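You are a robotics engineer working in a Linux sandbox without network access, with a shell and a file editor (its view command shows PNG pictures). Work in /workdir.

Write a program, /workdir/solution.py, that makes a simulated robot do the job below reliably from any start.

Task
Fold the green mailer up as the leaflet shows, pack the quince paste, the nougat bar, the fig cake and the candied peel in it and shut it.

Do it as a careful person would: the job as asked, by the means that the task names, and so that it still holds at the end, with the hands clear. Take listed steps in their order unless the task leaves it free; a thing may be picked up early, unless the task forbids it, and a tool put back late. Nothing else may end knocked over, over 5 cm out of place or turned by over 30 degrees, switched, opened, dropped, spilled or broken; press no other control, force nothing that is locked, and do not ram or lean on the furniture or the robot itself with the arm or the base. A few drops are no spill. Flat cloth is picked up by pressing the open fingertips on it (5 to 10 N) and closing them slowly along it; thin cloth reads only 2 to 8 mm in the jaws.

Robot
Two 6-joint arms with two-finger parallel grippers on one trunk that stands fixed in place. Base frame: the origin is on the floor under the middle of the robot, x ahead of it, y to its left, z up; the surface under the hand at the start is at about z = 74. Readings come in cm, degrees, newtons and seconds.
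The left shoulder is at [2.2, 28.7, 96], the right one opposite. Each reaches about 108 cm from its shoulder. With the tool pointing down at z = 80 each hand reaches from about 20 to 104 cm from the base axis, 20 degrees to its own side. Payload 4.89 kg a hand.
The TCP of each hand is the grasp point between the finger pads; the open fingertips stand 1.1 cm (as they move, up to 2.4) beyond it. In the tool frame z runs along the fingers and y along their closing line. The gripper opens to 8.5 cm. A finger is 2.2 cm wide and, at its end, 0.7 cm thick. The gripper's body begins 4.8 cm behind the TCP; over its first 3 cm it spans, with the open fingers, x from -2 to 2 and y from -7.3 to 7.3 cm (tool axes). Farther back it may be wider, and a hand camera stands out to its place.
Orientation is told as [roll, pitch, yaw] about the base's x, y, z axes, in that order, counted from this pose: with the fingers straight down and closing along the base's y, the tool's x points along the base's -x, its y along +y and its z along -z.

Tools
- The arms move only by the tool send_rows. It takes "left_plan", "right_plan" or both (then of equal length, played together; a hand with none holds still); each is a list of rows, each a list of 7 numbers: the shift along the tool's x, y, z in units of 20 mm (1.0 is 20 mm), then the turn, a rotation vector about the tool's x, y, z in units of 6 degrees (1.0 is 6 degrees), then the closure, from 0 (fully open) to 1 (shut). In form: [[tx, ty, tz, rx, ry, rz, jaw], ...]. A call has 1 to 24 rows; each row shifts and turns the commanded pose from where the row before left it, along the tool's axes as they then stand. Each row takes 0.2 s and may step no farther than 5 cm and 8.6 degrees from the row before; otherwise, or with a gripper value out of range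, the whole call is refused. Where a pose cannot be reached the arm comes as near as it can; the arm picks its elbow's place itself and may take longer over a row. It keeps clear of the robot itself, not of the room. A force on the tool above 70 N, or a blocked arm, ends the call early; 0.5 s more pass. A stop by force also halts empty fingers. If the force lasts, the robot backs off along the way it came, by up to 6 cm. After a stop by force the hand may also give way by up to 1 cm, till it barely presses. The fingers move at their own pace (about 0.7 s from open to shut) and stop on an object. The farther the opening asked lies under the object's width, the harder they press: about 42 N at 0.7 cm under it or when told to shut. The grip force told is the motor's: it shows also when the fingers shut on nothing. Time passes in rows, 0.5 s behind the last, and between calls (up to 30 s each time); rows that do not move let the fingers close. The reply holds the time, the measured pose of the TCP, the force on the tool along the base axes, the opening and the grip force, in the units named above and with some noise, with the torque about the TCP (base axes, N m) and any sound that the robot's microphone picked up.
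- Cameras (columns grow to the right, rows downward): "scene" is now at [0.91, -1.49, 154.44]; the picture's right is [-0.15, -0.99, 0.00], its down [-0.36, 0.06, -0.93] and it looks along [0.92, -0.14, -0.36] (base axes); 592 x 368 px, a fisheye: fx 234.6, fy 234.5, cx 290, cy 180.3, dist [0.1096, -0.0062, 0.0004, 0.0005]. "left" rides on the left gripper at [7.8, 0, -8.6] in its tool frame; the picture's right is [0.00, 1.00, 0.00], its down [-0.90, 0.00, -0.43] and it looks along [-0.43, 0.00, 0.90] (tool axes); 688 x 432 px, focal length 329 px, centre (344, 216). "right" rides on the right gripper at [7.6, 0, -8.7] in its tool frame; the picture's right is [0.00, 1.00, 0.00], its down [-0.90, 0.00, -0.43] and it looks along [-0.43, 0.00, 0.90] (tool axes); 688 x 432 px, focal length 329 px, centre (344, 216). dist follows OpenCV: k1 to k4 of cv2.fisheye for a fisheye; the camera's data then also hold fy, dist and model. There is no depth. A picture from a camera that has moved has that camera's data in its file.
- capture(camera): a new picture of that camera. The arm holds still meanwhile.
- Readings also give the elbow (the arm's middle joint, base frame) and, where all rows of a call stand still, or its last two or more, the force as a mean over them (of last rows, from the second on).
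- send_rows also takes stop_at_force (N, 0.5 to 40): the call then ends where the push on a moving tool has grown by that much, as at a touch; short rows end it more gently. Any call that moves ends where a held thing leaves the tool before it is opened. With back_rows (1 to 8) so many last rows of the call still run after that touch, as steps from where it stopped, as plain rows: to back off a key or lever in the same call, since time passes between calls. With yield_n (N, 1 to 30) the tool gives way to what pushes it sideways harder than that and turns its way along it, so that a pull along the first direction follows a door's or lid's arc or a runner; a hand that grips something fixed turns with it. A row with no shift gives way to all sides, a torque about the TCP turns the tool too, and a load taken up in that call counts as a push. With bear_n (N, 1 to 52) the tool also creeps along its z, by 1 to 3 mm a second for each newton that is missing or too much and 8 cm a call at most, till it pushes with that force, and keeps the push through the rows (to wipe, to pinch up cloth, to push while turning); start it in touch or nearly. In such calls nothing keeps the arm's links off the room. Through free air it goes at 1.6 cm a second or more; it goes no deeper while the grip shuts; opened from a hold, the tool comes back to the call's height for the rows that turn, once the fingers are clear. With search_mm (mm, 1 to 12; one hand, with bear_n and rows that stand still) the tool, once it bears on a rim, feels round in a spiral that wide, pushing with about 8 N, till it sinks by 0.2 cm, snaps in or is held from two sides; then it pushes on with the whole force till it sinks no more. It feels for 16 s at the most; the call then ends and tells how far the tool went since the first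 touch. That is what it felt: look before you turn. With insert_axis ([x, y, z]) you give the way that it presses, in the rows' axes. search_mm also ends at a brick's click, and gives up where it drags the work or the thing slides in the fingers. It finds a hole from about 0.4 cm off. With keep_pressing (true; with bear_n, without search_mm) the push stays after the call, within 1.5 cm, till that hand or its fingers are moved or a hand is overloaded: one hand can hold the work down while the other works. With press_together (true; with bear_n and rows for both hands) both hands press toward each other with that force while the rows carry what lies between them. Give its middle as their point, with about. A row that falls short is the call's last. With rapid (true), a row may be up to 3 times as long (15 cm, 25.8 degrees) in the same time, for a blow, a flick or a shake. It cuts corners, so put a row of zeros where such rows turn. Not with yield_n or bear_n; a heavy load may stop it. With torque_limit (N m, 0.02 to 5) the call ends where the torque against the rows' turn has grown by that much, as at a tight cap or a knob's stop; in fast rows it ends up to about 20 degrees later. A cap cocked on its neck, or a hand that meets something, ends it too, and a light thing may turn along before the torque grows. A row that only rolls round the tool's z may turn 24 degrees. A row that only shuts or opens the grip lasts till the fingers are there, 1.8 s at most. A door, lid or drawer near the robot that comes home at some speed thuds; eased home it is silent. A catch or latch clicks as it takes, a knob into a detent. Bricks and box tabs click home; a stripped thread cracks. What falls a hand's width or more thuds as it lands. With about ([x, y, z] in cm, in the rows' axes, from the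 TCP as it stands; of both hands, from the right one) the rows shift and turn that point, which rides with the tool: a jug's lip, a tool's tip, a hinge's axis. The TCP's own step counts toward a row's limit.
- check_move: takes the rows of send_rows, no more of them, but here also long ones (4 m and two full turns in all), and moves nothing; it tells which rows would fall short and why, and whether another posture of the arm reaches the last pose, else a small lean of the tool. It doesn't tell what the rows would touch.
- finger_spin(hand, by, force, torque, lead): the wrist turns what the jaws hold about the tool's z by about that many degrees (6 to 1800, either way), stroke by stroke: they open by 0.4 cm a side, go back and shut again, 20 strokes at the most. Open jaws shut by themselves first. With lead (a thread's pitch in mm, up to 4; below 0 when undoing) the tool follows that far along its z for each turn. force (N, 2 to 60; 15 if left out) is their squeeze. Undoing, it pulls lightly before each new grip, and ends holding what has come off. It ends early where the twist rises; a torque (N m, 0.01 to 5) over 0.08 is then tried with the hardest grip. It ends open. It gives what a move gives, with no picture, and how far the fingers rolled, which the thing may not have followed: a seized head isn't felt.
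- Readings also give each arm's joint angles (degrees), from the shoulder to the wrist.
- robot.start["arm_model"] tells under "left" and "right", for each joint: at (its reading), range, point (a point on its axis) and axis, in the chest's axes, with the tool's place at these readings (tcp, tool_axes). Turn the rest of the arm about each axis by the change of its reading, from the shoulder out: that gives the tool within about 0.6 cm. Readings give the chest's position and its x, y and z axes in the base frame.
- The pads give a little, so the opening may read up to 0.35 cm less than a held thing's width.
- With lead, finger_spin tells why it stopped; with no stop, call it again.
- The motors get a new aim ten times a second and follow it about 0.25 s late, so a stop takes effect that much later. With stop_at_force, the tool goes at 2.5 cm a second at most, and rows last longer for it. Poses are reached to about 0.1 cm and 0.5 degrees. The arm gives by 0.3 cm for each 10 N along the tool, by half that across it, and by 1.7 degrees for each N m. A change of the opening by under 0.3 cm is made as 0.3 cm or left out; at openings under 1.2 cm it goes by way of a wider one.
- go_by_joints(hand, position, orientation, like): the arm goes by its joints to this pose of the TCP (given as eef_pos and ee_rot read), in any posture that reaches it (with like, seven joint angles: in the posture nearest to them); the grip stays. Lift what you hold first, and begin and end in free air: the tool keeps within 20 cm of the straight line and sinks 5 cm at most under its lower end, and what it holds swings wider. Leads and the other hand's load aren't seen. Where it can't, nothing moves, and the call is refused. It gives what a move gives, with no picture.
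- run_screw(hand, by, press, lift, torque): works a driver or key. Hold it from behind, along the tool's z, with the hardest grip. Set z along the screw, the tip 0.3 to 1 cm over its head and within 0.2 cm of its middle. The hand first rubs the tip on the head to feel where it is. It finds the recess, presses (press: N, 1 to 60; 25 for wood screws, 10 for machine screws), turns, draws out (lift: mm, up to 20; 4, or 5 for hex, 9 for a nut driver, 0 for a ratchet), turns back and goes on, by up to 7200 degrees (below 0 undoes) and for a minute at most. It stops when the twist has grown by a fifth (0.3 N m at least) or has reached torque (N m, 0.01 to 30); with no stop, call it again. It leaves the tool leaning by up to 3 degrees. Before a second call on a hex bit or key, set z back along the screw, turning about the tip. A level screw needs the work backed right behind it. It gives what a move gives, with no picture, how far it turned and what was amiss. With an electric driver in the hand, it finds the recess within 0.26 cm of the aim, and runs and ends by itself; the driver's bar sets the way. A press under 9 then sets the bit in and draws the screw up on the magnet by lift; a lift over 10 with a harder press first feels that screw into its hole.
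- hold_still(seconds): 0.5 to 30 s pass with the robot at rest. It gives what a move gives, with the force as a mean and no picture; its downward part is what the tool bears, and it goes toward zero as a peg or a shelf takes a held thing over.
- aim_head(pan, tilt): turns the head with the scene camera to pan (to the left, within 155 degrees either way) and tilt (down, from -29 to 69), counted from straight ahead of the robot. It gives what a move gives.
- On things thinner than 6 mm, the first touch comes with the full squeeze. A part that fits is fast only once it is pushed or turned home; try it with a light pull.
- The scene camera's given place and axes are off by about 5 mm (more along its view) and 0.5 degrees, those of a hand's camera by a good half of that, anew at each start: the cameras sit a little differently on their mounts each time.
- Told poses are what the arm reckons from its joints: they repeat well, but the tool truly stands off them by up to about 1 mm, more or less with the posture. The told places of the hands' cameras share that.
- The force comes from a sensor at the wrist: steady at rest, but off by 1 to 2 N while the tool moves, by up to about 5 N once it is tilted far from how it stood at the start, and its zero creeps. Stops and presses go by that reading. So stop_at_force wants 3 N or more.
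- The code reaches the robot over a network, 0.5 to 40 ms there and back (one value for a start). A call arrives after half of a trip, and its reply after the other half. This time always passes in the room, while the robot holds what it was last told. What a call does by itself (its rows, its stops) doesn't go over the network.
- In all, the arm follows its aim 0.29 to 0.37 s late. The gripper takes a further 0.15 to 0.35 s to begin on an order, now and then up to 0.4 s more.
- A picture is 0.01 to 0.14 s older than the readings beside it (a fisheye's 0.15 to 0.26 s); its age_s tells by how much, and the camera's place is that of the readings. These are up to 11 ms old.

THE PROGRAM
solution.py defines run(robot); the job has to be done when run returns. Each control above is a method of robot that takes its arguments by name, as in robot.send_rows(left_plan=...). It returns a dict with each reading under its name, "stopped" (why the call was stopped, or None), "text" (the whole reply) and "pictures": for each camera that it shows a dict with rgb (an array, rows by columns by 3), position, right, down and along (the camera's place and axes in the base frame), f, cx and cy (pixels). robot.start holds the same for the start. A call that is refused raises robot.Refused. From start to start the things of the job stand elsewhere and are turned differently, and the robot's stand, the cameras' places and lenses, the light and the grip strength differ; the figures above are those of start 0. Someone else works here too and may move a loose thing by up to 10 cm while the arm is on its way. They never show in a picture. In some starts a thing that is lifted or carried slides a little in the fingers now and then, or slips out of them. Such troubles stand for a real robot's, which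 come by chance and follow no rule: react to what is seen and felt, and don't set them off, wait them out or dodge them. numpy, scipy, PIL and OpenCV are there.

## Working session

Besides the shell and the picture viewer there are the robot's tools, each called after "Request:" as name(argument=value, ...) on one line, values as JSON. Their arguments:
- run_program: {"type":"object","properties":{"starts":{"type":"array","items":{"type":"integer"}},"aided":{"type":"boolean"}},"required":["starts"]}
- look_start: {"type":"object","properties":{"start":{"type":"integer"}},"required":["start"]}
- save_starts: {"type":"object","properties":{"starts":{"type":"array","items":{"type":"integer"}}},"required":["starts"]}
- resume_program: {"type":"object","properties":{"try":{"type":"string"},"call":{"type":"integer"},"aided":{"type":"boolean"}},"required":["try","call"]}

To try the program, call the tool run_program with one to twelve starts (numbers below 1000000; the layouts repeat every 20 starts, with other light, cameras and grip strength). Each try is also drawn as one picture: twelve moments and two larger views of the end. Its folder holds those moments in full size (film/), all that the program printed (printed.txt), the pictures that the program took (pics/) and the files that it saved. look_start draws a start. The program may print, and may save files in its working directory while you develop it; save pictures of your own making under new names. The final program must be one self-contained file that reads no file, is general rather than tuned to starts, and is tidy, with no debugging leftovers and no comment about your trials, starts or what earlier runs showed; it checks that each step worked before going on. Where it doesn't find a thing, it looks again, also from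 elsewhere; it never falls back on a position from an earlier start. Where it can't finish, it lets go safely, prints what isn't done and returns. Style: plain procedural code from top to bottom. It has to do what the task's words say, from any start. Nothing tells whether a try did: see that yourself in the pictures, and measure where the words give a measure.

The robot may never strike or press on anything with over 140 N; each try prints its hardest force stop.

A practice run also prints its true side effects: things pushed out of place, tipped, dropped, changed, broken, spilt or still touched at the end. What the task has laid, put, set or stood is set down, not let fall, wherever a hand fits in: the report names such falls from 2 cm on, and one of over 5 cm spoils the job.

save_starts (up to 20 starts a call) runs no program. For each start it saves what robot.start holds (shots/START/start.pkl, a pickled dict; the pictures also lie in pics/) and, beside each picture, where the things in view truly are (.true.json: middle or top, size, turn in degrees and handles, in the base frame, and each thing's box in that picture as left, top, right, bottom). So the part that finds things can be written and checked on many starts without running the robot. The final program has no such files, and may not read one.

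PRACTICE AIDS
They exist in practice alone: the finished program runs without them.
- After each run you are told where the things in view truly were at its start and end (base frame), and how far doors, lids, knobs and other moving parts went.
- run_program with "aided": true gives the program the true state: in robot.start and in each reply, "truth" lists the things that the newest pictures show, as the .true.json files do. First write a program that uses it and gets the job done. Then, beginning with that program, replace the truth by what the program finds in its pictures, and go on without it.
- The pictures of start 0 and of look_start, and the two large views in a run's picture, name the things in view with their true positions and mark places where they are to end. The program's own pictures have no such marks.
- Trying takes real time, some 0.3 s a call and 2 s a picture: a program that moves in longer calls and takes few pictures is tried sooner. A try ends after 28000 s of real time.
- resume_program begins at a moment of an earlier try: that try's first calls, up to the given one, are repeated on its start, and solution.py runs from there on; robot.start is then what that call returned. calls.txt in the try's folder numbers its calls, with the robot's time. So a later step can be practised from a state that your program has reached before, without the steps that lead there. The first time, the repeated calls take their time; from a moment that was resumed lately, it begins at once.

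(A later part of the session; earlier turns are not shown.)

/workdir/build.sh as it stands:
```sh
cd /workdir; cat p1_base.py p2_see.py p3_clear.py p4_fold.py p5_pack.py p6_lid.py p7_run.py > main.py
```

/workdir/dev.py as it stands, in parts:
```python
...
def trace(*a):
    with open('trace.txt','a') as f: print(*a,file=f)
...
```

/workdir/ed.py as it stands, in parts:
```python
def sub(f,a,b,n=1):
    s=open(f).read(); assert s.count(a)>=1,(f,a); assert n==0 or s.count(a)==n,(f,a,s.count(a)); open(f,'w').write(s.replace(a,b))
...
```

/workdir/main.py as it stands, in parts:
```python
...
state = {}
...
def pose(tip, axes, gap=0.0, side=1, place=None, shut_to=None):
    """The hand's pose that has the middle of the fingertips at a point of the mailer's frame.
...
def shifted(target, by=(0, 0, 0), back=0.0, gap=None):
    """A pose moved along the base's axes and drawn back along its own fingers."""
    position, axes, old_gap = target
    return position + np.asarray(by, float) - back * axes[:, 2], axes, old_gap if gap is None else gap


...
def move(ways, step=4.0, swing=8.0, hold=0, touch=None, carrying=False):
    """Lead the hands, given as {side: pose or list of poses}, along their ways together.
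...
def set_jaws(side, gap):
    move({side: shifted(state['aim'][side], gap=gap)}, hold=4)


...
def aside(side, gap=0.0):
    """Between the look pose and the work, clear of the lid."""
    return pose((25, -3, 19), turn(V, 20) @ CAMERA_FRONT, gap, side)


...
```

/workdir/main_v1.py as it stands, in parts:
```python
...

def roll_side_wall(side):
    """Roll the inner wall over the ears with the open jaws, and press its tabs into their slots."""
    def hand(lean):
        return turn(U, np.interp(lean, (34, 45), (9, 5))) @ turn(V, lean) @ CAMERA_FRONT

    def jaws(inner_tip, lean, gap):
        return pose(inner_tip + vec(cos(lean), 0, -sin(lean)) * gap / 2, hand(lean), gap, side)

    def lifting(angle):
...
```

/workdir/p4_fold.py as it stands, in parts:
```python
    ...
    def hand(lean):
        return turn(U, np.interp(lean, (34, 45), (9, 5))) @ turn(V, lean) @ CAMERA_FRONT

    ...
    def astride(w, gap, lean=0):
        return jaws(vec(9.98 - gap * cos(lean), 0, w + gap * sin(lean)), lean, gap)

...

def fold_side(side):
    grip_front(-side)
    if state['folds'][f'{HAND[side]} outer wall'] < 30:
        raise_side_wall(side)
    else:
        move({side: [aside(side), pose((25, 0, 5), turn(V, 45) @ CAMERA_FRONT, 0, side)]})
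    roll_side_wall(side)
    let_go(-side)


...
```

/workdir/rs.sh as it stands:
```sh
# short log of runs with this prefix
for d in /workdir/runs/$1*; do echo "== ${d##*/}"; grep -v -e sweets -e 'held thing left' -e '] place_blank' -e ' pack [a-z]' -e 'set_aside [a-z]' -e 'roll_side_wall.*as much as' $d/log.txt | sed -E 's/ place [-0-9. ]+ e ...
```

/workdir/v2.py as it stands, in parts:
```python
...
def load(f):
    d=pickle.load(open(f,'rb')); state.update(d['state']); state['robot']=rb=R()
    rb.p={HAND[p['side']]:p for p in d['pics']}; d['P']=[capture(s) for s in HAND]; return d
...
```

```bash
cd /workdir && sed -n 800,815p main_v1.py; for r in 050_start100 050_start104; do echo == $r; grep -E 'roll_side_wall:(79[5-9]|80[0-9]|81[0-9])' runs/$r/trace.txt | sed -E 's/<fold_side:[0-9]+(<fold_box:[0-9]+)?//; s/roll_side_wall//; s/; the commanded.*//' | cut -c1-150 | awk 'NR<=62'; break; done
```

```text
    # Rising while the jaws close lifts the tabs over the floor, where they would jam.
    for w, gap in ((1.5, 2.8), (1.9, 2.3), (2.3, 1.8), (2.7, 1.3), (3.0, 1.0)):
        move({side: astride(w, gap)}, step=0.2, hold=2)
    set_jaws(side, 0)
    move({side: shifted(state['aim'][side], -1.9 * W)}, step=0.2, hold=2, touch=28)
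    set_jaws(side, 2)
    move({side: astride(3, 2)}, step=0.5)
    move({side: astride(8, 2)}, step=1.5)
    for v, w in ((0, 5.1), (-3, 4.9), (1.6, 4.9)):
        move({side: [pose((9.4, v, height), hand(0), 0, side) for height in (8.5, 7)]}, step=1.5, hold=3)
        move({side: pose((9.4, v, w), hand(0), 0, side)}, step=0.3, hold=2)
        move({side: pose((9.4, v, 8), hand(0), 0, side)}, step=1.5)
        if state['clicks'] >= clicks_before + 2:
            break
    move({side: [pose((10, -2, 11), hand(0), 0, side), aside(side)]})

== 050_start100
#198 [430] :795 |l -11.0 0.0 7.6 F -3 1 -0 g5.51/0 |r 3.7 -5.6 2.6 F 2 -1 0 g0.29/21
#199 [431] :796 |l -8.1 0.0 4.8 F -3 1 2 g5.54/1 |r 3.7 -5.7 2.6 F 3 -2 -1 g0.32/21
#200 [433] :798 |l -8.0 0.1 4.1 F -1 -0 3 g4.68/0 |r 3.7 -5.6 2.6 F 1 -1 -1 g0.29/21
#201 [435] :798 |l -8.3 0.1 3.4 F -0 0 3 g3.53/1 |r 3.7 -5.6 2.6 F -0 -0 -0 g0.29/21
#202 [437] :799 |l -8.3 0.0 1.3 F -2 -1 2 g3.31/1 |r 3.7 -5.6 2.6 F 1 -1 -0 g0.29/21
#203 [439] :802 |l -8.6 0.0 1.5 F -0 -0 -1 g2.84/1 |r 3.6 -5.6 2.6 F 0 -1 1 g0.29/21
#204 [440] :802 |l -8.9 0.1 1.9 F 0 -1 -2 g2.30/1 |r 3.6 -5.6 2.6 F 0 -1 1 g0.29/21
#205 [442] :802 |l -9.1 0.1 2.3 F 1 1 -3 g2.09/7 |r 3.6 -5.6 2.7 F -0 -2 3 g0.29/21
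#206 [444] :802 |l -9.3 0.1 2.6 F 1 -0 -4 g1.58/6 |r 3.6 -5.6 2.7 F -1 -0 4 g0.29/21
#207 [445] :802 |l -9.4 0.1 2.9 F 0 -1 -4 g1.22/6 |r 3.6 -5.6 2.8 F -0 -1 5 g0.29/21
#208 [447] set_jaws:188<:803 |l -9.6 0.1 2.9 F -0 0 -5 g0.97/24 |r 3.7 -5.6 2.8 F 0 -1 5 g0.29/21
#209 [450] :804 |l -9.5 0.1 1.9 F -2 -1 15 g0.97/24 |r 3.7 -5.7 2.6 F 1 -0 -2 g0.32/21
#210 [453] set_jaws:188<:805 |l -9.5 0.1 1.8 F -0 -0 -0 g2.05/0 |r 3.7 -5.6 2.6 F 0 -1 1 g0.29/21
#211 [454] :806 |l -9.0 -0.0 3.0 F -1 -0 -1 g2.05/0 |r 3.7 -5.6 2.6 F 0 -0 0 g0.29/21
#212 [456] :807 |l -9.0 0.1 8.0 F -0 0 -0 g2.05/0 |r 3.7 -5.6 2.6 F 0 -1 1 g0.29/21
#213 [457] :809 |l -9.4 0.1 7.0 F 0 0 -0 g0.00/19 |r 3.7 -5.6 2.6 F 0 -1 1 g0.29/21
#214 [460] :810 |l -9.3 0.0 6.2 F 1 -5 24 g0.00/16 |r 3.7 -5.7 2.5 F -0 0 -2 g0.29/21
#215 [461] :811 |l -9.4 0.1 8.0 F -0 -0 -0 g0.00/19 |r 3.7 -5.6 2.6 F 0 -0 1 g0.29/21
#216 [463] :809 |l -9.4 -2.9 7.0 F 0 0 1 g0.00/20 |r 3.7 -5.6 2.6 F -0 -1 1 g0.29/21
#217 [466] :810 |l -9.2 -2.9 6.2 F 1 -6 29 g0.00/16 |r 3.7 -5.7 2.5 F -0 1 -2 g0.29/21
#218 [467] :811 |l -9.4 -3.0 8.0 F -0 0 -1 g0.00/19 |r 3.7 -5.6 2.6 F 1 -1 1 g0.29/21
#219 [469] :809 |l -9.4 1.6 7.0 F -0 0 0 g0.00/19 |r 3.7 -5.6 2.6 F 0 -1 1 g0.29/21
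#220 [472] :810 |l -9.2 1.6 6.2 F 1 -6 25 g0.00/16 |r 3.7 -5.6 2.5 F -1 0 -2 g0.29/21
#221 [473] :811 |l -9.4 1.6 8.0 F -0 0 -1 g0.00/19 |r 3.7 -5.6 2.6 F 0 -1 1 g0.29/21
#222 [475] :814 |l -25.0 -3.0 19.0 F -0 -0 -0 g0.00/19 |r 3.6 -5.6 2.6 F 0 -1 1 g0.29/21
#235 [500] :795 |l -11.1 0.0 7.6 F -2 0 0 g5.51/1 |r 3.7 -5.6 2.5 F 1 -0 1 g0.29/21
#236 [502] :796 |l -8.2 0.0 4.6 F -3 0 1 g5.54/1 |r 3.7 -5.6 2.5 F 2 -1 1 g0.32/21
#237 [504] :798 |l -8.0 0.0 4.0 F -2 0 -1 g4.68/1 |r 3.7 -5.6 2.6 F 2 -1 1 g0.32/21
#238 [505] :798 |l -8.4 0.0 3.4 F -2 1 0 g3.53/0 |r 3.7 -5.6 2.5 F 2 -1 1 g0.29/22
#239 [508] :799 |l -8.3 -0.0 1.3 F -3 -0 1 g3.28/1 |r 3.7 -5.6 2.5 F 2 -1 1 g0.32/22
#240 [510] :802 |l -8.6 0.0 1.5 F -2 0 -1 g2.81/1 |r 3.7 -5.6 2.6 F 2 -0 1 g0.32/21
#241 [511] :802 |l -8.8 0.1 2.0 F -1 0 -1 g2.38/1 |r 3.7 -5.6 2.6 F 1 -1 1 g0.29/21
#242 [513] :802 |l -9.0 0.0 2.4 F -1 0 -2 g1.80/1 |r 3.7 -5.6 2.6 F 2 -1 2 g0.29/21
#243 [515] :802 |l -9.3 0.1 2.8 F -1 0 -2 g1.37/2 |r 3.7 -5.6 2.6 F 2 -1 2 g0.29/21 stopped in row 5 (left hand): the held thing left the tool
#244 [516] :802 |l -9.4 -0.0 2.7 F -3 -0 -0 g1.40/2 |r 3.6 -5.7 2.8 F 3 -1 1 g0.32/22
#245 [517] :802 |l -9.5 0.0 3.0 F -2 1 -2 g1.30/6 |r 3.5 -5.7 2.8 F 3 -1 1 g0.32/21
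#246 [519] set_jaws:188<:803 |l -9.6 0.0 2.9 F -4 1 -2 g0.94/17 |r 3.5 -5.7 2.9 F 4 -1 2 g0.29/21
#247 [523] :804 |l -9.5 0.1 2.1 F -7 -3 20 g0.97/26 |r 3.6 -5.7 2.6 F 4 0 -4 g0.32/21
#248 [526] set_jaws:188<:805 |l -9.6 0.1 2.1 F -0 -0 0 g2.05/0 |r 3.4 -5.7 2.8 F 0 -1 1 g0.29/21
#249 [527] :806 |l -9.0 -0.1 2.9 F -2 -0 -2 g2.09/1 |r 3.6 -5.7 2.9 F 3 -0 1 g0.29/21
#250 [529] :807 |l -9.0 -0.0 8.0 F -1 -0 -0 g2.05/0 |r 3.5 -5.7 2.8 F 1 -0 0 g0.29/22
#251 [530] :809 |l -9.4 -0.1 7.0 F 0 0 1 g0.00/16 |r 3.5 -5.7 2.8 F 0 -1 -0 g0.29/21
#252 [533] :810 |l -9.4 -0.0 6.2 F -2 -7 24 g0.00/16 |r 3.5 -5.7 2.7 F -0 2 -4 g0.29/21 heard: click, click
#253 [534] :811 |l -9.4 0.0 8.0 F -0 -0 -0 g0.00/19 |r 3.5 -5.7 2.8 F 0 -1 -0 g0.29/21
#254 [536] :814 |l -25.0 -3.0 19.0 F -0 -0 -0 g0.00/19 |r 3.5 -5.7 2.8 F 1 -1 -0 g0.29/20
#272 [572] :795 |l -3.5 -5.7 2.8 F -2 0 -1 g0.29/21 |r 11.0 -0.1 7.5 F 3 -0 1 g5.54/0
#273 [574] :796 |l -3.5 -5.7 2.8 F -2 -0 -1 g0.32/21 |r 8.1 -0.0 4.7 F 2 0 4 g5.62/0
#274 [575] :798 |l -3.5 -5.7 2.8 F -0 0 -1 g0.29/22 |r 8.1 0.0 4.0 F 1 0 3 g4.64/1
#275 [577] :798 |l -3.5 -5.7 2.8 F 1 0 -1 g0.29/21 |r 8.4 0.0 3.5 F -1 -1 5 g3.49/2
#276 [579] :799 |l -3.5 -5.7 2.7 F 0 0 -1 g0.29/21 |r 8.3 0.0 1.3 F -1 -0 2 g3.56/1
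#277 [581] :802 |l -3.4 -5.7 2.8 F 2 -0 0 g0.32/21 |r 8.6 -0.0 1.4 F -3 0 -1 g2.74/2
#278 [583] :802 |l -3.4 -5.6 2.8 F 4 0 1 g0.32/21 |r 8.8 -0.0 1.8 F -4 -0 -2 g2.56/5
#279 [584] :802 |l -3.4 -5.6 2.9 F 3 -1 3 g0.32/21 |r 9.0 0.0 2.2 F -4 1 -2 g2.09/7
#280 [586] :802 |l -3.4 -5.6 3.0 F 3 -1 4 g0.32/21 |r 9.3 -0.0 2.6 F -3 0 -3 g1.55/8
#281 [588] :802 |l -3.4 -5.6 3.0 F 3 -1 5 g0.32/21 |r 9.5 -0.0 2.8 F -3 1 -4 g1.22/6
#282 [590] set_jaws:188<:803 |l -3.5 -5.6 3.0 F 2 -1 5 g0.32/22 |r 9.5 0.0 2.8 F -2 1 -6 g0.97/22
#283 [593] :804 |l -3.5 -5.7 2.7 F 3 2 -1 g0.29/21 |r 9.4 0.0 1.7 F -3 -4 13 g0.94/23
#284 [596] set_jaws:188<:805 |l -3.5 -5.7 2.8 F -0 0 -1 g0.29/21 |r 9.4 0.1 1.8 F -0 0 0 g2.05/0
#285 [597] :806 |l -3.5 -5.7 2.8 F -0 -0 -1 g0.29/21 |r 9.0 -0.1 2.9 F 0 0 0 g2.05/0
#286 [598] :807 |l -3.5 -5.7 2.7 F -1 0 -1 g0.29/21 |r 9.0 -0.0 8.0 F 0 0 0 g2.05/0
#287 [600] :809 |l -3.5 -5.7 2.8 F -0 -0 -1 g0.29/21 |r 9.4 -0.0 6.9 F -0 -0 1 g0.00/19
#288 [603] :810 |l -3.5 -5.7 2.7 F 1 2 -2 g0.29/20 |r 9.3 0.0 6.2 F -0 -5 24 g0.00/16 heard: click, click
```

```bash
cd /workdir && for x in 050_start104:292 050_start107:205 050_start118:293 050_start113:318; do r=${x%:*}; n=${x#*:}; echo == $r; awk -v n=$n '{k=substr($1,2)+0} k>=n-6&&k<=n+3' runs/$r/trace.txt | sed -E 's/<fold_side:[0-9]+(<fold_box:[0-9]+)?//; s/roll_side_wall//; s/; the commanded.*//' | cut -c1-170; done; grep -n click runs/050_start113/trace.txt | cut -c1-250
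```

```text
== 050_start104
#286 [570] :802 |l -3.5 -5.7 2.9 F -1 -2 2 g0.27/21 |r 9.3 0.0 2.6 F 1 2 -4 g1.83/12
#287 [572] :802 |l -3.5 -5.7 2.9 F -1 -2 4 g0.27/23 |r 9.5 0.0 2.9 F 2 1 -5 g1.36/9
#288 [574] set_jaws:188<:803 |l -3.5 -5.7 2.8 F 0 -0 3 g0.27/22 |r 9.6 0.1 2.9 F 0 -0 -4 g0.97/25
#289 [577] :804 |l -3.5 -5.7 2.5 F -1 0 -7 g0.31/22 |r 9.4 0.0 1.5 F 2 -1 13 g0.97/24
#290 [580] set_jaws:188<:805 |l -3.5 -5.7 2.7 F 1 -1 -1 g0.27/22 |r 9.5 0.0 1.8 F -0 0 -0 g2.03/0
#291 [582] :806 |l -3.5 -5.7 2.7 F -0 -1 -1 g0.27/22 |r 9.0 -0.0 2.9 F 1 1 -1 g2.03/0
#292 [583] :807 |l -3.5 -5.7 2.7 F 0 -1 -1 g0.27/22 |r 9.0 -0.0 8.0 F 0 0 -0 g2.03/0 heard: click, click
#293 [585] :809 |l -3.5 -5.7 2.7 F 1 -1 -1 g0.27/22 |r 9.4 0.0 6.9 F -0 0 -0 g0.00/19
#294 [587] :810 |l -3.5 -5.7 2.7 F 1 0 -5 g0.27/22 |r 9.3 0.0 6.2 F 1 -3 26 g0.00/17
#295 [588] :811 |l -3.5 -5.7 2.8 F 1 -1 -1 g0.27/22 |r 9.4 0.0 7.9 F 0 1 -0 g0.00/19
== 050_start107
#199 [437] :802 |l -9.4 0.1 2.6 F -2 2 -2 g1.57/9 |r 3.5 -5.7 2.8 F 1 -1 0 g0.28/32
#200 [438] :802 |l -9.5 0.1 2.9 F -2 1 -3 g1.29/10 |r 3.5 -5.7 2.9 F 1 -1 1 g0.28/32
#201 [440] set_jaws:188<:803 |l -9.5 0.1 2.9 F -3 0 -3 g0.91/24 |r 3.6 -5.7 2.9 F 1 -1 2 g0.28/32
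#202 [443] :804 |l -9.5 0.1 2.2 F -3 -4 23 g0.91/24 |r 3.6 -5.8 2.6 F 2 0 -4 g0.28/32
#203 [446] set_jaws:188<:805 |l -9.6 0.1 2.2 F 0 -1 0 g2.03/0 |r 3.5 -5.7 2.8 F -1 0 -0 g0.28/33
#204 [448] :806 |l -9.0 0.0 2.9 F -2 -1 -2 g2.03/1 |r 3.6 -5.7 2.8 F 2 -0 0 g0.28/32
#205 [450] :807 |l -9.0 -0.0 8.0 F 0 -1 -0 g2.03/0 |r 3.5 -5.7 2.8 F -1 0 -1 g0.28/32 heard: click, click
#206 [451] :809 |l -9.4 -0.0 7.0 F -0 -1 1 g0.00/27 |r 3.5 -5.7 2.7 F -1 0 -1 g0.28/32
#207 [454] :810 |l -9.3 0.0 6.2 F 0 -6 25 g0.00/27 |r 3.5 -5.7 2.6 F -1 1 -5 g0.28/32
#208 [455] :811 |l -9.4 0.0 7.9 F 1 -1 -0 g0.00/27 |r 3.5 -5.7 2.8 F -1 0 -1 g0.28/32
== 050_start118
#287 [606] :802 |l -3.5 -5.7 3.0 F 1 -1 4 g0.28/24 |r 9.4 0.1 2.5 F 2 1 -5 g1.61/8
#288 [609] :802 |l -3.5 -5.7 3.0 F -0 -2 5 g0.32/24 |r 9.6 -0.0 2.8 F 3 1 -4 g1.08/3
#289 [611] set_jaws:188<:803 |l -3.5 -5.7 3.0 F -0 -1 5 g0.28/24 |r 9.6 0.0 2.8 F 3 1 -4 g1.05/29
#290 [614] :804 |l -3.6 -5.8 2.7 F -1 -1 -3 g0.32/24 |r 9.5 0.1 1.6 F 4 -1 13 g0.91/29
#291 [617] set_jaws:188<:805 |l -3.5 -5.7 2.8 F 2 -1 -1 g0.28/24 |r 9.6 0.1 1.7 F 1 -0 -0 g1.99/0
#292 [618] :806 |l -3.5 -5.7 2.8 F 1 -2 -0 g0.28/24 |r 9.0 -0.1 2.9 F 3 1 -1 g2.03/1
#293 [620] :807 |l -3.5 -5.7 2.8 F 2 -1 0 g0.28/24 |r 9.0 -0.0 7.9 F 1 -0 -0 g2.03/0 heard: click, click
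#294 [621] :809 |l -3.5 -5.7 2.8 F 2 -1 -0 g0.28/24 |r 9.4 -0.0 6.9 F 1 0 -0 g0.00/22
#295 [624] :810 |l -3.5 -5.7 2.7 F 3 0 -4 g0.28/25 |r 9.3 0.0 6.1 F 1 -4 25 g0.00/18
#296 [625] :811 |l -3.5 -5.7 2.8 F 2 -1 -1 g0.28/24 |r 9.4 -0.0 7.9 F 1 -0 -1 g0.00/21
== 050_start113
#312 [622] :804 |l -3.5 -5.7 2.8 F -1 0 0 g0.28/21 |r 9.5 0.0 2.4 F -0 -0 1 g0.96/21 stopped in row 11 (right hand): the force on the tool changed by as much as was asked
#313 [624] set_jaws:188<:805 |l -3.5 -5.7 2.8 F 0 -0 2 g0.28/21 |r 9.5 0.0 2.4 F -0 -0 -0 g2.04/0
#314 [626] :806 |l -3.5 -5.7 2.8 F 0 -0 2 g0.28/21 |r 9.0 0.0 3.0 F -0 0 -1 g2.08/0
#315 [627] :807 |l -3.5 -5.7 2.8 F -0 0 2 g0.28/22 |r 9.0 0.0 7.9 F -1 -0 -1 g2.04/0
#316 [628] :809 |l -3.5 -5.7 2.8 F -0 0 2 g0.28/21 |r 9.4 0.1 6.9 F -0 0 -0 g0.00/21
#317 [631] :810 |l -3.5 -5.7 2.7 F -0 1 0 g0.28/21 |r 9.3 0.1 6.2 F -0 -6 25 g0.00/16
#318 [632] :811 |l -3.5 -5.7 2.8 F -1 -1 2 g0.28/21 |r 9.4 0.1 7.9 F -1 -0 -0 g0.00/21
#319 [634] :814 |l -3.5 -5.6 2.8 F -1 -0 1 g0.28/21 |r 24.9 -2.9 19.0 F -1 1 -1 g0.00/21
#320 [636] set_jaws:188<let_go:729 |l -3.6 -5.6 2.9 F -0 -0 1 g3.40/0 |r 25.0 -2.9 19.0 F -0 0 -1 g0.00/21
#321 [637] let_go:730 |l -8.0 -5.6 13.9 F 0 -0 0 g3.40/0 |r 25.0 -2.9 19.0 F -0 0 -1 g0.00/20
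220:#280 [561] roll_side_wall:810<fold_side:823<fold_box:1053 |l -9.2 0.0 6.2 F 1 -5 26 g0.00/16 |r 3.5 -5.7 2.7 F -1 1 -0 g0.28/21 heard: click, click
245:#308 [615] roll_side_wall:802<fold_side:823<fold_box:1053 |l -3.7 -5.7 2.8 F 1 0 0 g0.28/21 |r 9.2 0.1 2.7 F -0 0 -1 g1.28/0 heard: click, click stopped in row 5 (right hand): the held thing left the tool; the commanded pose is now the measured o
```

```bash
cd /workdir && python3 -c "
import json,glob
f=sorted(glob.glob('shots/0/pics/*.true.json'))[0]
d=json.load(open(f))
d=d if isinstance(d,list) else d.get('things',d)
for t in d:
    if 'mailer' in str(t.get('name')) and ('left' in t['name'] or t['name']=='green mailer'): print(t)
" | cut -c1-420
```

```text
{'name': 'green mailer', 'centre': [77.8, -14.6, 74.1], 'size': [19.6, 11.3, 0.3], 'yaw': -36.0, 'tilt': 0, 'foot_top_z': [74.0, 74.3], 'box': [90, 218, 211, 330]}
{'name': 'green mailer left front ear', 'centre': [63.2, -14.3, 74.1], 'handles': [[61.8, -12.8, 74.1]], 'moves': 'turns', 'axis': [0.59, 0.81, 0.0], 'pivot': [65.0, -15.9, 74.1], 'now': -0.0, 'shut_open': [90.0, 0.0], 'box': [96, 172, 150, 218]}
{'name': 'green mailer left inner wall', 'centre': [62.4, -3.2, 74.1], 'handles': [[60.7, -2.0, 74.1]], 'moves': 'turns', 'axis': [0.59, 0.81, 0.0], 'pivot': [64.7, -4.9, 74.1], 'now': 0.0, 'shut_open': [90.0, 0.0], 'box': [160, 149, 254, 228]}
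{'name': 'green mailer left wall top', 'centre': [64.9, -5.1, 74.1], 'moves': 'turns', 'axis': [0.59, 0.81, 0.0], 'pivot': [65.2, -5.3, 74.1], 'now': 0.0, 'shut_open': [90.0, 0.0], 'box': [158, 183, 234, 231]}
{'name': 'green mailer left outer wall', 'centre': [67.5, -7.0, 74.1], 'moves': 'turns', 'axis': [0.59, 0.81, 0.0], 'pivot': [69.9, -8.8, 74.1], 'now': -0.0, 'shut_open': [90.0, 0.0], 'box': [138, 184, 235, 260]}
{'name': 'green mailer left back ear', 'centre': [73.1, -0.7, 74.1], 'handles': [[71.3, 0.1, 74.1]], 'moves': 'turns', 'axis': [0.59, 0.81, 0.0], 'pivot': [75.3, -2.0, 74.1], 'now': 0.0, 'shut_open': [90.0, 0.0], 'box': [218, 239, 257, 282]}
{'name': 'green mailer left lid wing', 'centre': [79.2, 5.5, 74.1], 'handles': [[78.3, 7.7, 74.1]], 'moves': 'turns', 'axis': [0.59, 0.81, 0.0], 'pivot': [80.7, 4.1, 74.1], 'now': 0.0, 'shut_open': [90.0, 0.0], 'box': [248, 279, 313, 318]}
```

```bash
cd /workdir && cat ed.py && python3 - <<'E'
from ed import *
s=open('p4_fold.py').read()
a=s.index("    # Rising while the jaws close lifts the tabs over the floor")
b=s.index("def fold_side(side):")
s=s[:a]+'''    # Rising while the jaws close lifts the tabs over the floor; sliding down in a light grip draws them into the slots.
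    for w, gap in ((1.5, 2.8), (1.9, 2.3), (2.3, 1.8), (2.7, 1.3), (3.0, 0.65)):
        move({side: astride(w, gap)}, step=0.2, hold=3)
    move({side: astride(0.4, 0.65)}, step=0.2, hold=2, touch=28)
    set_jaws(side, 2)
    move({side: astride(3, 2)}, step=0.5)
    move({side: astride(8, 2)}, step=1.5)
    for v, w in ((0, 5.1), (-3, 4.9)):
        if state['clicks'] >= clicks_before + 2:
            break
        move({side: [pose((9.4, v, height), hand(0), 0, side) for height in (8.5, 7)]}, step=1.5, hold=3)
        move({side: pose((9.4, v, w), hand(0), 0, side)}, step=0.3, hold=2)
        move({side: pose((9.4, v, 8), hand(0), 0, side)}, step=1.5)
    move({side: [pose((10, -2, 11), hand(0), 0, side), aside(side)]})


'''+s[b:]
open('p4_fold.py','w').write(s)
E
sh build.sh; grep -n "astride(0.4" main.py
cat > rt.sh <<'E'
# roll trace of the last run
d=$(ls -d /workdir/runs/* | tail -${1:-1} | head -1); echo $d
grep -E "roll_side_wall:(80[1-9]|81[0-9])|:80[1-9]<" $d/trace.txt | sed -E 's/<fold_side:[0-9]+(<fold_box:[0-9]+)?//; s/roll_side_wall//; s/; the commanded.*//; s/stopped in row//; s/the force on the tool changed by as much as was asked/TOUCH/; s/the held thing left the tool/LEFT/' | cut -c1-150; grep look $d/log.txt | sed -E 's/ place [-0-9. ]+ err [-0-9. ]+ ag/ ag/'
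E
```

```text
def sub(f,a,b,n=1):
    s=open(f).read(); assert s.count(a)>=1,(f,a); assert n==0 or s.count(a)==n,(f,a,s.count(a)); open(f,'w').write(s.replace(a,b))
def between(f,a,b,new):
    s=open(f).read(); i=s.index(a); j=s.index(b,i) if b else len(s); open(f,'w').write(s[:i]+new+s[j:])
803:    move({side: astride(0.4, 0.65)}, step=0.2, hold=2, touch=28)
```

Request:
resume_program(try="050_start100", call=187, aided=true)

```text
start 100: the program ran to its end; ended at 541 s after 69 calls; force stops 0; side effects: none; picture: runs/054_start100/film.png
truly, at the start (base frame, cm): green mailer middle [77.8, -14.6, 74.1], turned -36.0 degrees; quince paste middle [95.0, 26.0, 74.9], turned 106.0 degrees; green mailer inside top [78.0, -14.3, 74.3], turned -36.0 degrees; nougat bar middle [67.8, 10.9, 74.8], turned -150.0 degrees; fig cake middle [65.6, -35.8, 74.9], turned 165.0 degrees; candied peel middle [99.5, -34.9, 74.8], turned 132.0 degrees; green mailer left inner wall middle [62.4, -3.2, 74.1], turned to 0.0 degrees (shut 90.0, open 0.0); green mailer left wall top middle [64.9, -5.1, 74.1], turned to 0.0 degrees (shut 90.0, open 0.0); green mailer left back ear middle [73.1, -0.7, 74.1], turned to 0.0 degrees (shut 90.0, open 0.0); green mailer left outer wall middle [67.5, -7.0, 74.1], turned to -0.0 degrees (shut 90.0, open 0.0); green mailer left lid wing middle [79.2, 5.5, 74.1], turned to 0.0 degrees (shut 90.0, open 0.0); green mailer front wall middle [72.7, -21.4, 74.1], turned to 0.0 degrees (shut 90.0, open 0.0); green mailer left front ear middle [63.2, -14.3, 74.1], turned to -0.0 degrees (shut 90.0, open 0.0); green mailer right front ear middle [82.5, -28.5, 74.1], turned to -0.0 degrees (shut 90.0, open 0.0)
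truly, at the end (base frame, cm): green mailer middle [68.5, 0.4, 74.1], turned -89.0 degrees; quince paste middle [76.4, 46.1, 74.9], turned 107.0 degrees; green mailer inside top [68.9, 0.4, 74.3], turned -89.0 degrees; nougat bar middle [67.1, 38.0, 74.8], turned -150.0 degrees; fig cake middle [65.6, -35.8, 74.9], turned 165.0 degrees; candied peel middle [76.2, -38.0, 74.8], turned 132.0 degrees; green mailer left lid wing middle [76.2, 11.3, 85.1], turned to 0.1 degrees (shut 90.0, open 0.0); green mailer right lid wing middle [76.5, -10.3, 85.1], turned to 0.0 degrees (shut 90.0, open 0.0); green mailer tuck flap middle [79.4, 0.5, 92.5], turned to -0.0 degrees (shut 90.0, open 0.0); green mailer right wall top middle [68.6, -9.1, 80.0], turned to 80.6 degrees (shut 90.0, open 0.0); green mailer left wall top middle [68.4, 9.9, 79.9], turned to 92.4 degrees (shut 90.0, open 0.0); green mailer lid middle [76.3, 0.5, 85.0], turned to -21.6 degrees (shut 90.0, open 0.0); green mailer left outer wall middle [68.4, 10.3, 77.1], turned to 89.5 degrees (shut 90.0, open 0.0); green mailer right outer wall middle [68.6, -9.4, 77.1], turned to 89.6 degrees (shut 90.0, open 0.0); green mailer right inner wall middle [68.6, -8.7, 77.2], turned to 98.6 degrees (shut 90.0, open 0.0); green mailer left inner wall middle [68.4, 9.5, 77.1], turned to 86.9 degrees (shut 90.0, open 0.0)
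truly, parts that move: green mailer left inner wall turns from 90 (shut) to 0 (open) degrees: 0 at the start, 0 to 110.6 on the way, 86.9 at the end; green mailer left wall top turns from 90 (shut) to 0 (open) degrees: 0 at the start, -0.5 to 93.9 on the way, 92.4 at the end; green mailer left back ear turns from 90 (shut) to 0 (open) degrees: 0 at the start, 0 to 90.3 on the way, 89.5 at the end; green mailer left outer wall turns from 90 (shut) to 0 (open) degrees: -0 at the start, -0 to 90.4 on the way, 89.5 at the end; green mailer left lid wing turns from 90 (shut) to 0 (open) degrees: 0 at the start, 0 to 0.1 on the way, 0.1 at the end; green mailer front wall turns from 90 (shut) to 0 (open) degrees: 0 at the start, 0 to 91.5 on the way, 89.8 at the end; green mailer left front ear turns from 90 (shut) to 0 (open) degrees: -0 at the start, -0 to 90.1 on the way, 89.5 at the end; green mailer right front ear turns from 90 (shut) to 0 (open) degrees: -0 at the start, -0 to 90 on the way, 89.5 at the end
```

```bash
cd /workdir && sh rt.sh
```

```text
/workdir/runs/054_start100
#204 [440] :802 |l -8.7 -0.0 1.4 F -2 1 -1 g2.92/3 |r 3.5 -5.7 2.8 F 3 -2 1 g0.29/21
#205 [442] :802 |l -9.0 0.1 1.7 F -3 1 -2 g2.45/3 |r 3.5 -5.7 2.9 F 3 -1 2 g0.29/21
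#206 [444] :802 |l -9.2 0.0 2.2 F -3 0 -3 g2.12/8 |r 3.5 -5.7 2.9 F 3 -1 2 g0.32/21
#207 [446] :802 |l -9.4 0.0 2.5 F -3 1 -3 g1.66/8 |r 3.5 -5.7 2.9 F 3 -2 3 g0.29/21
#208 [448] :802 |l -9.7 0.0 2.8 F -3 0 -5 g1.01/9 |r 3.5 -5.6 3.0 F 3 -1 5 g0.29/21
#209 [452] :803 |l -9.6 0.1 0.8 F -1 -0 10 g0.97/8 |r 3.5 -5.7 2.7 F 2 -0 -2 g0.32/21
#210 [454] set_jaws:188<:804 |l -9.7 0.1 0.8 F -0 -0 0 g2.02/0 |r 3.5 -5.7 2.8 F 0 -1 1 g0.29/21
#211 [456] :805 |l -9.1 0.0 2.9 F -3 0 -2 g2.05/2 |r 3.5 -5.7 2.8 F 3 -1 2 g0.29/21
#212 [458] :806 |l -9.0 0.1 8.0 F 0 -0 -0 g2.02/0 |r 3.5 -5.7 2.8 F 0 -0 0 g0.29/21
#213 [460] :810 |l -9.4 0.1 7.0 F 0 -0 0 g0.00/16 |r 3.5 -5.7 2.8 F 1 -1 0 g0.29/21
#214 [462] :811 |l -9.4 0.0 6.1 F -3 -7 23 g0.00/16 |r 3.5 -5.7 2.7 F -0 1 -4 g0.29/21 heard: click, click
#215 [463] :812 |l -9.4 0.1 7.9 F -0 0 -0 g0.00/21 |r 3.5 -5.7 2.8 F 0 -1 -0 g0.29/21  2 (left hand): LEFT
#216 [464] :812 |l -9.4 0.0 8.0 F -0 0 -0 g0.00/20 |r 3.5 -5.7 2.8 F 0 -1 0 g0.29/21
#217 [466] :813 |l -25.1 -3.0 19.0 F 0 0 -1 g0.00/21 |r 3.4 -5.7 2.8 F 0 -1 -0 g0.29/22
#240 [511] :802 |l -3.5 -5.7 2.8 F 2 0 0 g0.32/21 |r 8.6 0.0 1.5 F -3 -0 -0 g2.81/1
#241 [513] :802 |l -3.4 -5.6 2.9 F 4 0 0 g0.32/20 |r 8.7 0.0 1.8 F -4 -0 -1 g2.52/4
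#242 [515] :802 |l -3.3 -5.6 3.0 F 4 -0 2 g0.32/21 |r 9.0 0.0 2.2 F -5 -0 -2 g2.12/7
#243 [517] :802 |l -3.4 -5.6 3.0 F 3 -1 3 g0.32/21 |r 9.3 -0.0 2.6 F -4 0 -3 g1.48/3
#244 [519] :802 |l -3.3 -5.6 3.0 F 5 -0 3 g0.32/21 |r 9.6 0.0 2.8 F -5 -0 -4 g1.01/7
#245 [523] :803 |l -3.4 -5.6 2.8 F 6 2 -0 g0.29/21 |r 9.5 0.2 0.8 F -6 -0 9 g0.97/8 heard: click, click
#246 [526] set_jaws:188<:804 |l -3.5 -5.7 2.8 F -0 0 -0 g0.29/21 |r 9.4 0.2 0.9 F 0 -0 0 g2.02/0
#247 [528] :805 |l -3.5 -5.7 2.8 F -0 0 -0 g0.29/21 |r 8.9 0.1 3.0 F 0 0 0 g2.02/0
#248 [529] :806 |l -3.5 -5.7 2.8 F -0 0 -0 g0.29/21 |r 9.0 0.1 8.0 F 0 0 0 g2.02/0
#249 [531] :813 |l -3.5 -5.7 2.8 F -1 -0 0 g0.29/21 |r 25.0 -2.9 19.1 F 1 -1 1 g0.00/21
#224 [475] look ag 0.97 clicks 2 FW=90/90 BW=88/88 lid=-22/-22 RFE=87/86 LFE=90/90 RBE=94/83 LBE=89/90 LOW=91/90 LWT=90/93 RIW=7/7 LIW=90/87 RW=3/0
#256 [540] look ag 0.96 clicks 4 RFE=87/90 ROW=91/90 RWT=90/81 RIW=90/99
```

```bash
cd /workdir && python3 - <<'E'
from ed import *
sub('p4_fold.py',"(3.0, 0.65)):","(3.0, 0.25)):")
sub('p4_fold.py',"astride(0.4, 0.65)}, step=0.2, hold=2, touch=28)","astride(0.1, 0.25)}, step=0.2, hold=2, touch=32)")
sub('p4_fold.py',"""        if state['clicks'] >= clicks_before + 2:
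            break
        move({side: [pose((9.4, v, height)""","""        move({side: [pose((9.4, v, height)""")
sub('p4_fold.py',"""        move({side: pose((9.4, v, 8), hand(0), 0, side)}, step=1.5)
""","""        move({side: pose((9.4, v, 8), hand(0), 0, side)}, step=1.5)
        if state['clicks'] >= clicks_before + 2:
            break
""")
E
sh build.sh; sed -i 's/80\[1-9\]|81\[0-9\])/80[2-5]|809|810)/' rt.sh; sed -n 800,813p main.py
```

```text
    # Rising while the jaws close lifts the tabs over the floor; sliding down in a light grip draws them into the slots.
    for w, gap in ((1.5, 2.8), (1.9, 2.3), (2.3, 1.8), (2.7, 1.3), (3.0, 0.25)):
        move({side: astride(w, gap)}, step=0.2, hold=3)
    move({side: astride(0.1, 0.25)}, step=0.2, hold=2, touch=32)
    set_jaws(side, 2)
    move({side: astride(3, 2)}, step=0.5)
    move({side: astride(8, 2)}, step=1.5)
    for v, w in ((0, 5.1), (-3, 4.9)):
        move({side: [pose((9.4, v, height), hand(0), 0, side) for height in (8.5, 7)]}, step=1.5, hold=3)
        move({side: pose((9.4, v, w), hand(0), 0, side)}, step=0.3, hold=2)
        move({side: pose((9.4, v, 8), hand(0), 0, side)}, step=1.5)
        if state['clicks'] >= clicks_before + 2:
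            break
    move({side: [pose((10, -2, 11), hand(0), 0, side), aside(side)]})
```

Request:
resume_program(try="050_start100", call=187)

```text
start 100: the program ran to its end; ended at 546 s after 70 calls; force stops 0; side effects: none; picture: runs/055_start100/film.png
truly, at the start (base frame, cm): green mailer middle [77.8, -14.6, 74.1], turned -36.0 degrees; quince paste middle [95.0, 26.0, 74.9], turned 106.0 degrees; green mailer inside top [78.0, -14.3, 74.3], turned -36.0 degrees; nougat bar middle [67.8, 10.9, 74.8], turned -150.0 degrees; fig cake middle [65.6, -35.8, 74.9], turned 165.0 degrees; candied peel middle [99.5, -34.9, 74.8], turned 132.0 degrees; green mailer left inner wall middle [62.4, -3.2, 74.1], turned to 0.0 degrees (shut 90.0, open 0.0); green mailer left wall top middle [64.9, -5.1, 74.1], turned to 0.0 degrees (shut 90.0, open 0.0); green mailer left back ear middle [73.1, -0.7, 74.1], turned to 0.0 degrees (shut 90.0, open 0.0); green mailer left outer wall middle [67.5, -7.0, 74.1], turned to -0.0 degrees (shut 90.0, open 0.0); green mailer left lid wing middle [79.2, 5.5, 74.1], turned to 0.0 degrees (shut 90.0, open 0.0); green mailer front wall middle [72.7, -21.4, 74.1], turned to 0.0 degrees (shut 90.0, open 0.0); green mailer left front ear middle [63.2, -14.3, 74.1], turned to -0.0 degrees (shut 90.0, open 0.0); green mailer right front ear middle [82.5, -28.5, 74.1], turned to -0.0 degrees (shut 90.0, open 0.0)
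truly, at the end (base frame, cm): green mailer middle [68.5, 0.2, 74.1], turned -90.0 degrees; quince paste middle [76.4, 46.1, 74.9], turned 107.0 degrees; green mailer inside top [68.9, 0.2, 74.3], turned -90.0 degrees; nougat bar middle [67.1, 38.0, 74.8], turned -150.0 degrees; fig cake middle [65.6, -35.8, 74.9], turned 165.0 degrees; candied peel middle [76.2, -38.0, 74.8], turned 132.0 degrees; green mailer right lid wing middle [76.4, -10.6, 85.1], turned to 0.0 degrees (shut 90.0, open 0.0); green mailer left lid wing middle [76.4, 11.1, 85.1], turned to 0.1 degrees (shut 90.0, open 0.0); green mailer tuck flap middle [79.4, 0.2, 92.4], turned to -0.0 degrees (shut 90.0, open 0.0); green mailer right wall top middle [68.6, -9.3, 80.0], turned to 88.7 degrees (shut 90.0, open 0.0); green mailer left wall top middle [68.5, 9.7, 80.0], turned to 87.8 degrees (shut 90.0, open 0.0); green mailer lid middle [76.4, 0.2, 85.0], turned to -21.7 degrees (shut 90.0, open 0.0); green mailer right outer wall middle [68.6, -9.6, 77.1], turned to 89.5 degrees (shut 90.0, open 0.0); green mailer left outer wall middle [68.5, 10.1, 77.1], turned to 89.5 degrees (shut 90.0, open 0.0); green mailer right inner wall middle [68.6, -8.9, 77.1], turned to 90.6 degrees (shut 90.0, open 0.0); green mailer left inner wall middle [68.5, 9.4, 77.1], turned to 91.5 degrees (shut 90.0, open 0.0)
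truly, parts that move: green mailer left inner wall turns from 90 (shut) to 0 (open) degrees: 0 at the start, 0 to 111 on the way, 91.5 at the end; green mailer left wall top turns from 90 (shut) to 0 (open) degrees: 0 at the start, -0.5 to 90.8 on the way, 87.8 at the end; green mailer left back ear turns from 90 (shut) to 0 (open) degrees: 0 at the start, 0 to 90.3 on the way, 89.5 at the end; green mailer left outer wall turns from 90 (shut) to 0 (open) degrees: -0 at the start, -0 to 90.4 on the way, 89.5 at the end; green mailer left lid wing turns from 90 (shut) to 0 (open) degrees: 0 at the start, 0 to 0.1 on the way, 0.1 at the end; green mailer front wall turns from 90 (shut) to 0 (open) degrees: 0 at the start, 0 to 91.5 on the way, 89.6 at the end; green mailer left front ear turns from 90 (shut) to 0 (open) degrees: -0 at the start, -0 to 90.1 on the way, 89.5 at the end; green mailer right front ear turns from 90 (shut) to 0 (open) degrees: -0 at the start, -0 to 90 on the way, 89.5 at the end
```

```bash
cd /workdir && sh rt.sh
```

```text
/workdir/runs/055_start100
#203 [439] :802 |l -8.6 0.0 1.4 F -1 -1 -2 g2.88/2 |r 3.7 -5.6 2.6 F 1 -0 1 g0.29/21
#204 [441] :802 |l -8.8 0.0 1.8 F -2 -1 -2 g2.41/3 |r 3.7 -5.6 2.6 F 2 -1 2 g0.29/21
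#205 [443] :802 |l -9.1 0.1 2.1 F -0 -0 -4 g2.09/7 |r 3.6 -5.5 2.7 F 1 -1 4 g0.32/21
#206 [445] :802 |l -9.3 0.0 2.5 F -1 -0 -4 g1.55/7 |r 3.6 -5.6 2.7 F 1 -1 5 g0.29/21
#207 [447] :802 |l -9.8 -0.0 2.7 F 4 -2 -6 g1.01/16 |r 3.5 -5.5 2.8 F -3 1 6 g0.29/21
#208 [451] :803 |l -9.7 0.2 0.9 F 3 -2 16 g0.97/14 |r 3.6 -5.6 2.5 F -3 2 -2 g0.32/21
#209 [454] set_jaws:188<:804 |l -9.6 0.2 0.9 F -0 0 0 g1.94/0 |r 3.7 -5.6 2.6 F 1 -1 0 g0.29/21
#210 [456] :805 |l -9.0 -0.0 2.9 F -1 0 -2 g2.02/1 |r 3.7 -5.6 2.6 F 2 -1 1 g0.29/22
#211 [458] :806 |l -9.0 -0.0 7.9 F 0 0 -0 g1.94/0 |r 3.7 -5.6 2.6 F 1 -1 1 g0.29/21
#212 [459] :808 |l -9.4 0.1 6.9 F -1 -0 0 g0.00/21 |r 3.7 -5.6 2.6 F 0 -1 1 g0.29/21
#213 [462] :809 |l -9.3 0.1 6.1 F -0 -5 24 g0.00/16 |r 3.7 -5.6 2.5 F 0 0 -3 g0.29/22 heard: click, click
#214 [463] :810 |l -9.4 0.0 7.9 F -0 -0 -0 g0.00/21 |r 3.7 -5.6 2.6 F 0 -1 0 g0.29/21
#238 [510] :802 |l -3.5 -5.7 2.6 F 1 -1 0 g0.29/21 |r 8.7 0.0 1.5 F -2 0 0 g2.88/0
#239 [512] :802 |l -3.4 -5.7 2.8 F 4 -0 0 g0.32/21 |r 8.8 -0.0 1.8 F -4 0 -1 g2.52/4
#240 [514] :802 |l -3.4 -5.7 2.8 F 4 -1 2 g0.32/21 |r 9.1 -0.0 2.2 F -4 1 -2 g2.12/8
#241 [516] :802 |l -3.4 -5.7 2.9 F 4 -1 3 g0.32/21 |r 9.3 -0.0 2.6 F -4 1 -2 g1.66/7
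#242 [518] :802 |l -3.3 -5.6 2.9 F 8 1 4 g0.32/21 |r 9.8 -0.0 2.7 F -8 -1 -4 g0.97/19
#243 [522] :803 |l -3.4 -5.7 2.7 F 9 3 -2 g0.29/21 |r 9.7 0.2 1.0 F -9 -1 17 g0.97/15 heard: click, click
#244 [525] set_jaws:188<:804 |l -3.6 -5.7 2.7 F -0 0 -0 g0.29/21 |r 9.5 0.2 1.0 F -0 -0 1 g1.94/0
#245 [527] :805 |l -3.6 -5.7 2.7 F -0 0 -1 g0.29/21 |r 9.0 0.0 3.0 F 0 0 0 g1.94/0
#246 [529] :806 |l -3.6 -5.7 2.7 F -0 0 -1 g0.29/21 |r 9.0 -0.0 7.9 F 0 -0 0 g1.94/0
#247 [530] :808 |l -3.6 -5.7 2.7 F -0 0 -1 g0.29/21 |r 9.5 -0.0 7.0 F 0 0 0 g0.00/21
#248 [533] :809 |l -3.6 -5.7 2.7 F 0 2 -2 g0.29/22 |r 9.4 0.0 6.2 F -0 -4 24 g0.00/16
#249 [534] :810 |l -3.6 -5.7 2.7 F -0 0 -1 g0.29/21 |r 9.4 0.0 7.9 F -0 -0 0 g0.00/21
#222 [474] look place 68.6 0.1 -89.7 ag 0.97 clicks 2 FW=91/91 BW=88/88 lid=-22/-22 RFE=87/87 LFE=90/90 RBE=94/94 LBE=89/89 LOW=91/91 LWT=90/90 RIW=5/5 LIW=90/90 RW=4/4
#257 [545] look place 68.6 0.1 -89.1 ag 0.96 clicks 4 ROW=92/92 RWT=90/90 RIW=90/90
```

```bash
cd /workdir && python3 - <<'E'
from ed import *
sub('p4_fold.py',"""    for w, gap in ((1.5, 2.8), (1.9, 2.3), (2.3, 1.8), (2.7, 1.3), (3.0, 0.25)):
        move({side: astride(w, gap)}, step=0.2, hold=3)
    move({side: astride(0.1, 0.25)}, step=0.2, hold=2, touch=32)
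""","""    for w, gap in ((1.5, 2.8), (1.9, 2.3), (2.3, 1.8), (2.7, 1.3)):
        move({side: astride(w, gap)}, step=0.2, hold=2)
    move({side: shifted(astride(3, 1), gap=0.35)}, step=0.2, hold=4)
    move({side: shifted(astride(0.2, 1), gap=0.35)}, step=0.2, hold=4, touch=32)
""")
E
sh build.sh; sed -i 's/80\[2-5\]|809|810)/80[3-5]|810)/' rt.sh; sed -n 803,810p main.py
```

```text
    move({side: shifted(astride(3, 1), gap=0.35)}, step=0.2, hold=4)
    move({side: shifted(astride(0.2, 1), gap=0.35)}, step=0.2, hold=4, touch=32)
    set_jaws(side, 2)
    move({side: astride(3, 2)}, step=0.5)
    move({side: astride(8, 2)}, step=1.5)
    for v, w in ((0, 5.1), (-3, 4.9)):
        move({side: [pose((9.4, v, height), hand(0), 0, side) for height in (8.5, 7)]}, step=1.5, hold=3)
        move({side: pose((9.4, v, w), hand(0), 0, side)}, step=0.3, hold=2)
```

Request:
resume_program(try="050_start104", call=193)

```text
start 104: the program ran to its end; ended at 530 s after 72 calls; force stops 0; side effects: none; picture: runs/056_start104/film.png
truly, at the start (base frame, cm): green mailer middle [54.4, -8.0, 74.1], turned -87.0 degrees; quince paste middle [74.0, 30.1, 74.9], turned -173.0 degrees; green mailer inside top [54.8, -8.0, 74.3], turned -87.0 degrees; nougat bar middle [69.8, 16.0, 74.8], turned 44.0 degrees; fig cake middle [83.1, -26.7, 74.9], turned 17.0 degrees; candied peel middle [55.7, -36.5, 74.8], turned 34.0 degrees; green mailer right inner wall middle [55.4, -27.2, 74.1], turned to 0.0 degrees (shut 90.0, open 0.0); green mailer right wall top middle [55.2, -24.0, 74.1], turned to 0.0 degrees (shut 90.0, open 0.0); green mailer right outer wall middle [55.1, -20.8, 74.1], turned to -0.0 degrees (shut 90.0, open 0.0); green mailer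 right back ear middle [63.4, -19.5, 74.1], turned to 0.0 degrees (shut 90.0, open 0.0); green mailer right front ear middle [46.6, -20.4, 74.1], turned to -0.0 degrees (shut 90.0, open 0.0); green mailer right lid wing middle [72.0, -17.9, 74.1], turned to 0.0 degrees (shut 90.0, open 0.0); green mailer back wall middle [62.9, -7.6, 74.1], turned to -0.0 degrees (shut 90.0, open 0.0); green mailer front wall middle [45.9, -8.5, 74.1], turned to 0.0 degrees (shut 90.0, open 0.0); green mailer left inner wall middle [53.4, 11.1, 74.1], turned to 0.0 degrees (shut 90.0, open 0.0); green mailer left lid wing middle [70.8, 3.7, 74.1], turned to 0.0 degrees (shut 90.0, open 0.0)
truly, at the end (base frame, cm): green mailer middle [55.2, 0.2, 74.1], turned -90.0 degrees; quince paste middle [77.2, 38.1, 74.9], turned -166.0 degrees; green mailer inside top [55.6, 0.2, 74.3], turned -90.0 degrees; nougat bar middle [65.1, 38.1, 74.8], turned 44.0 degrees; fig cake middle [76.9, -38.0, 74.9], turned 17.0 degrees; candied peel middle [55.7, -36.5, 74.8], turned 34.0 degrees; green mailer right lid wing middle [63.0, -10.5, 85.2], turned to 0.0 degrees (shut 90.0, open 0.0); green mailer left lid wing middle [62.8, 11.1, 85.2], turned to 0.0 degrees (shut 90.0, open 0.0); green mailer tuck flap middle [65.7, 0.3, 92.6], turned to -0.2 degrees (shut 90.0, open 0.0); green mailer right wall top middle [55.3, -9.3, 79.9], turned to 92.7 degrees (shut 90.0, open 0.0); green mailer left wall top middle [55.2, 9.8, 79.9], turned to 92.5 degrees (shut 90.0, open 0.0); green mailer lid middle [62.9, 0.3, 85.1], turned to -20.0 degrees (shut 90.0, open 0.0); green mailer right outer wall middle [55.3, -9.6, 77.1], turned to 89.5 degrees (shut 90.0, open 0.0); green mailer left outer wall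 middle [55.1, 10.1, 77.1], turned to 89.5 degrees (shut 90.0, open 0.0); green mailer right inner wall middle [55.3, -8.9, 77.1], turned to 86.6 degrees (shut 90.0, open 0.0); green mailer left inner wall middle [55.2, 9.4, 77.1], turned to 86.7 degrees (shut 90.0, open 0.0)
truly, parts that move: green mailer right inner wall turns from 90 (shut) to 0 (open) degrees: 0 at the start, 0 to 109.4 on the way, 86.6 at the end; green mailer right wall top turns from 90 (shut) to 0 (open) degrees: 0 at the start, 0 to 99.4 on the way, 92.7 at the end; green mailer right outer wall turns from 90 (shut) to 0 (open) degrees: -0 at the start, -0 to 90.4 on the way, 89.5 at the end; green mailer right back ear turns from 90 (shut) to 0 (open) degrees: 0 at the start, -51.5 to 146.5 on the way, 89.5 at the end; green mailer right front ear turns from 90 (shut) to 0 (open) degrees: -0 at the start, -22.7 to 149 on the way, 89.5 at the end; green mailer right lid wing turns from 90 (shut) to 0 (open) degrees: 0 at the start, 0 to 0 on the way, 0 at the end; green mailer back wall turns from 90 (shut) to 0 (open) degrees: -0 at the start, -0 to 154 on the way, 89.3 at the end; green mailer front wall turns from 90 (shut) to 0 (open) degrees: 0 at the start, -0.1 to 144.5 on the way, 89.9 at the end
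```

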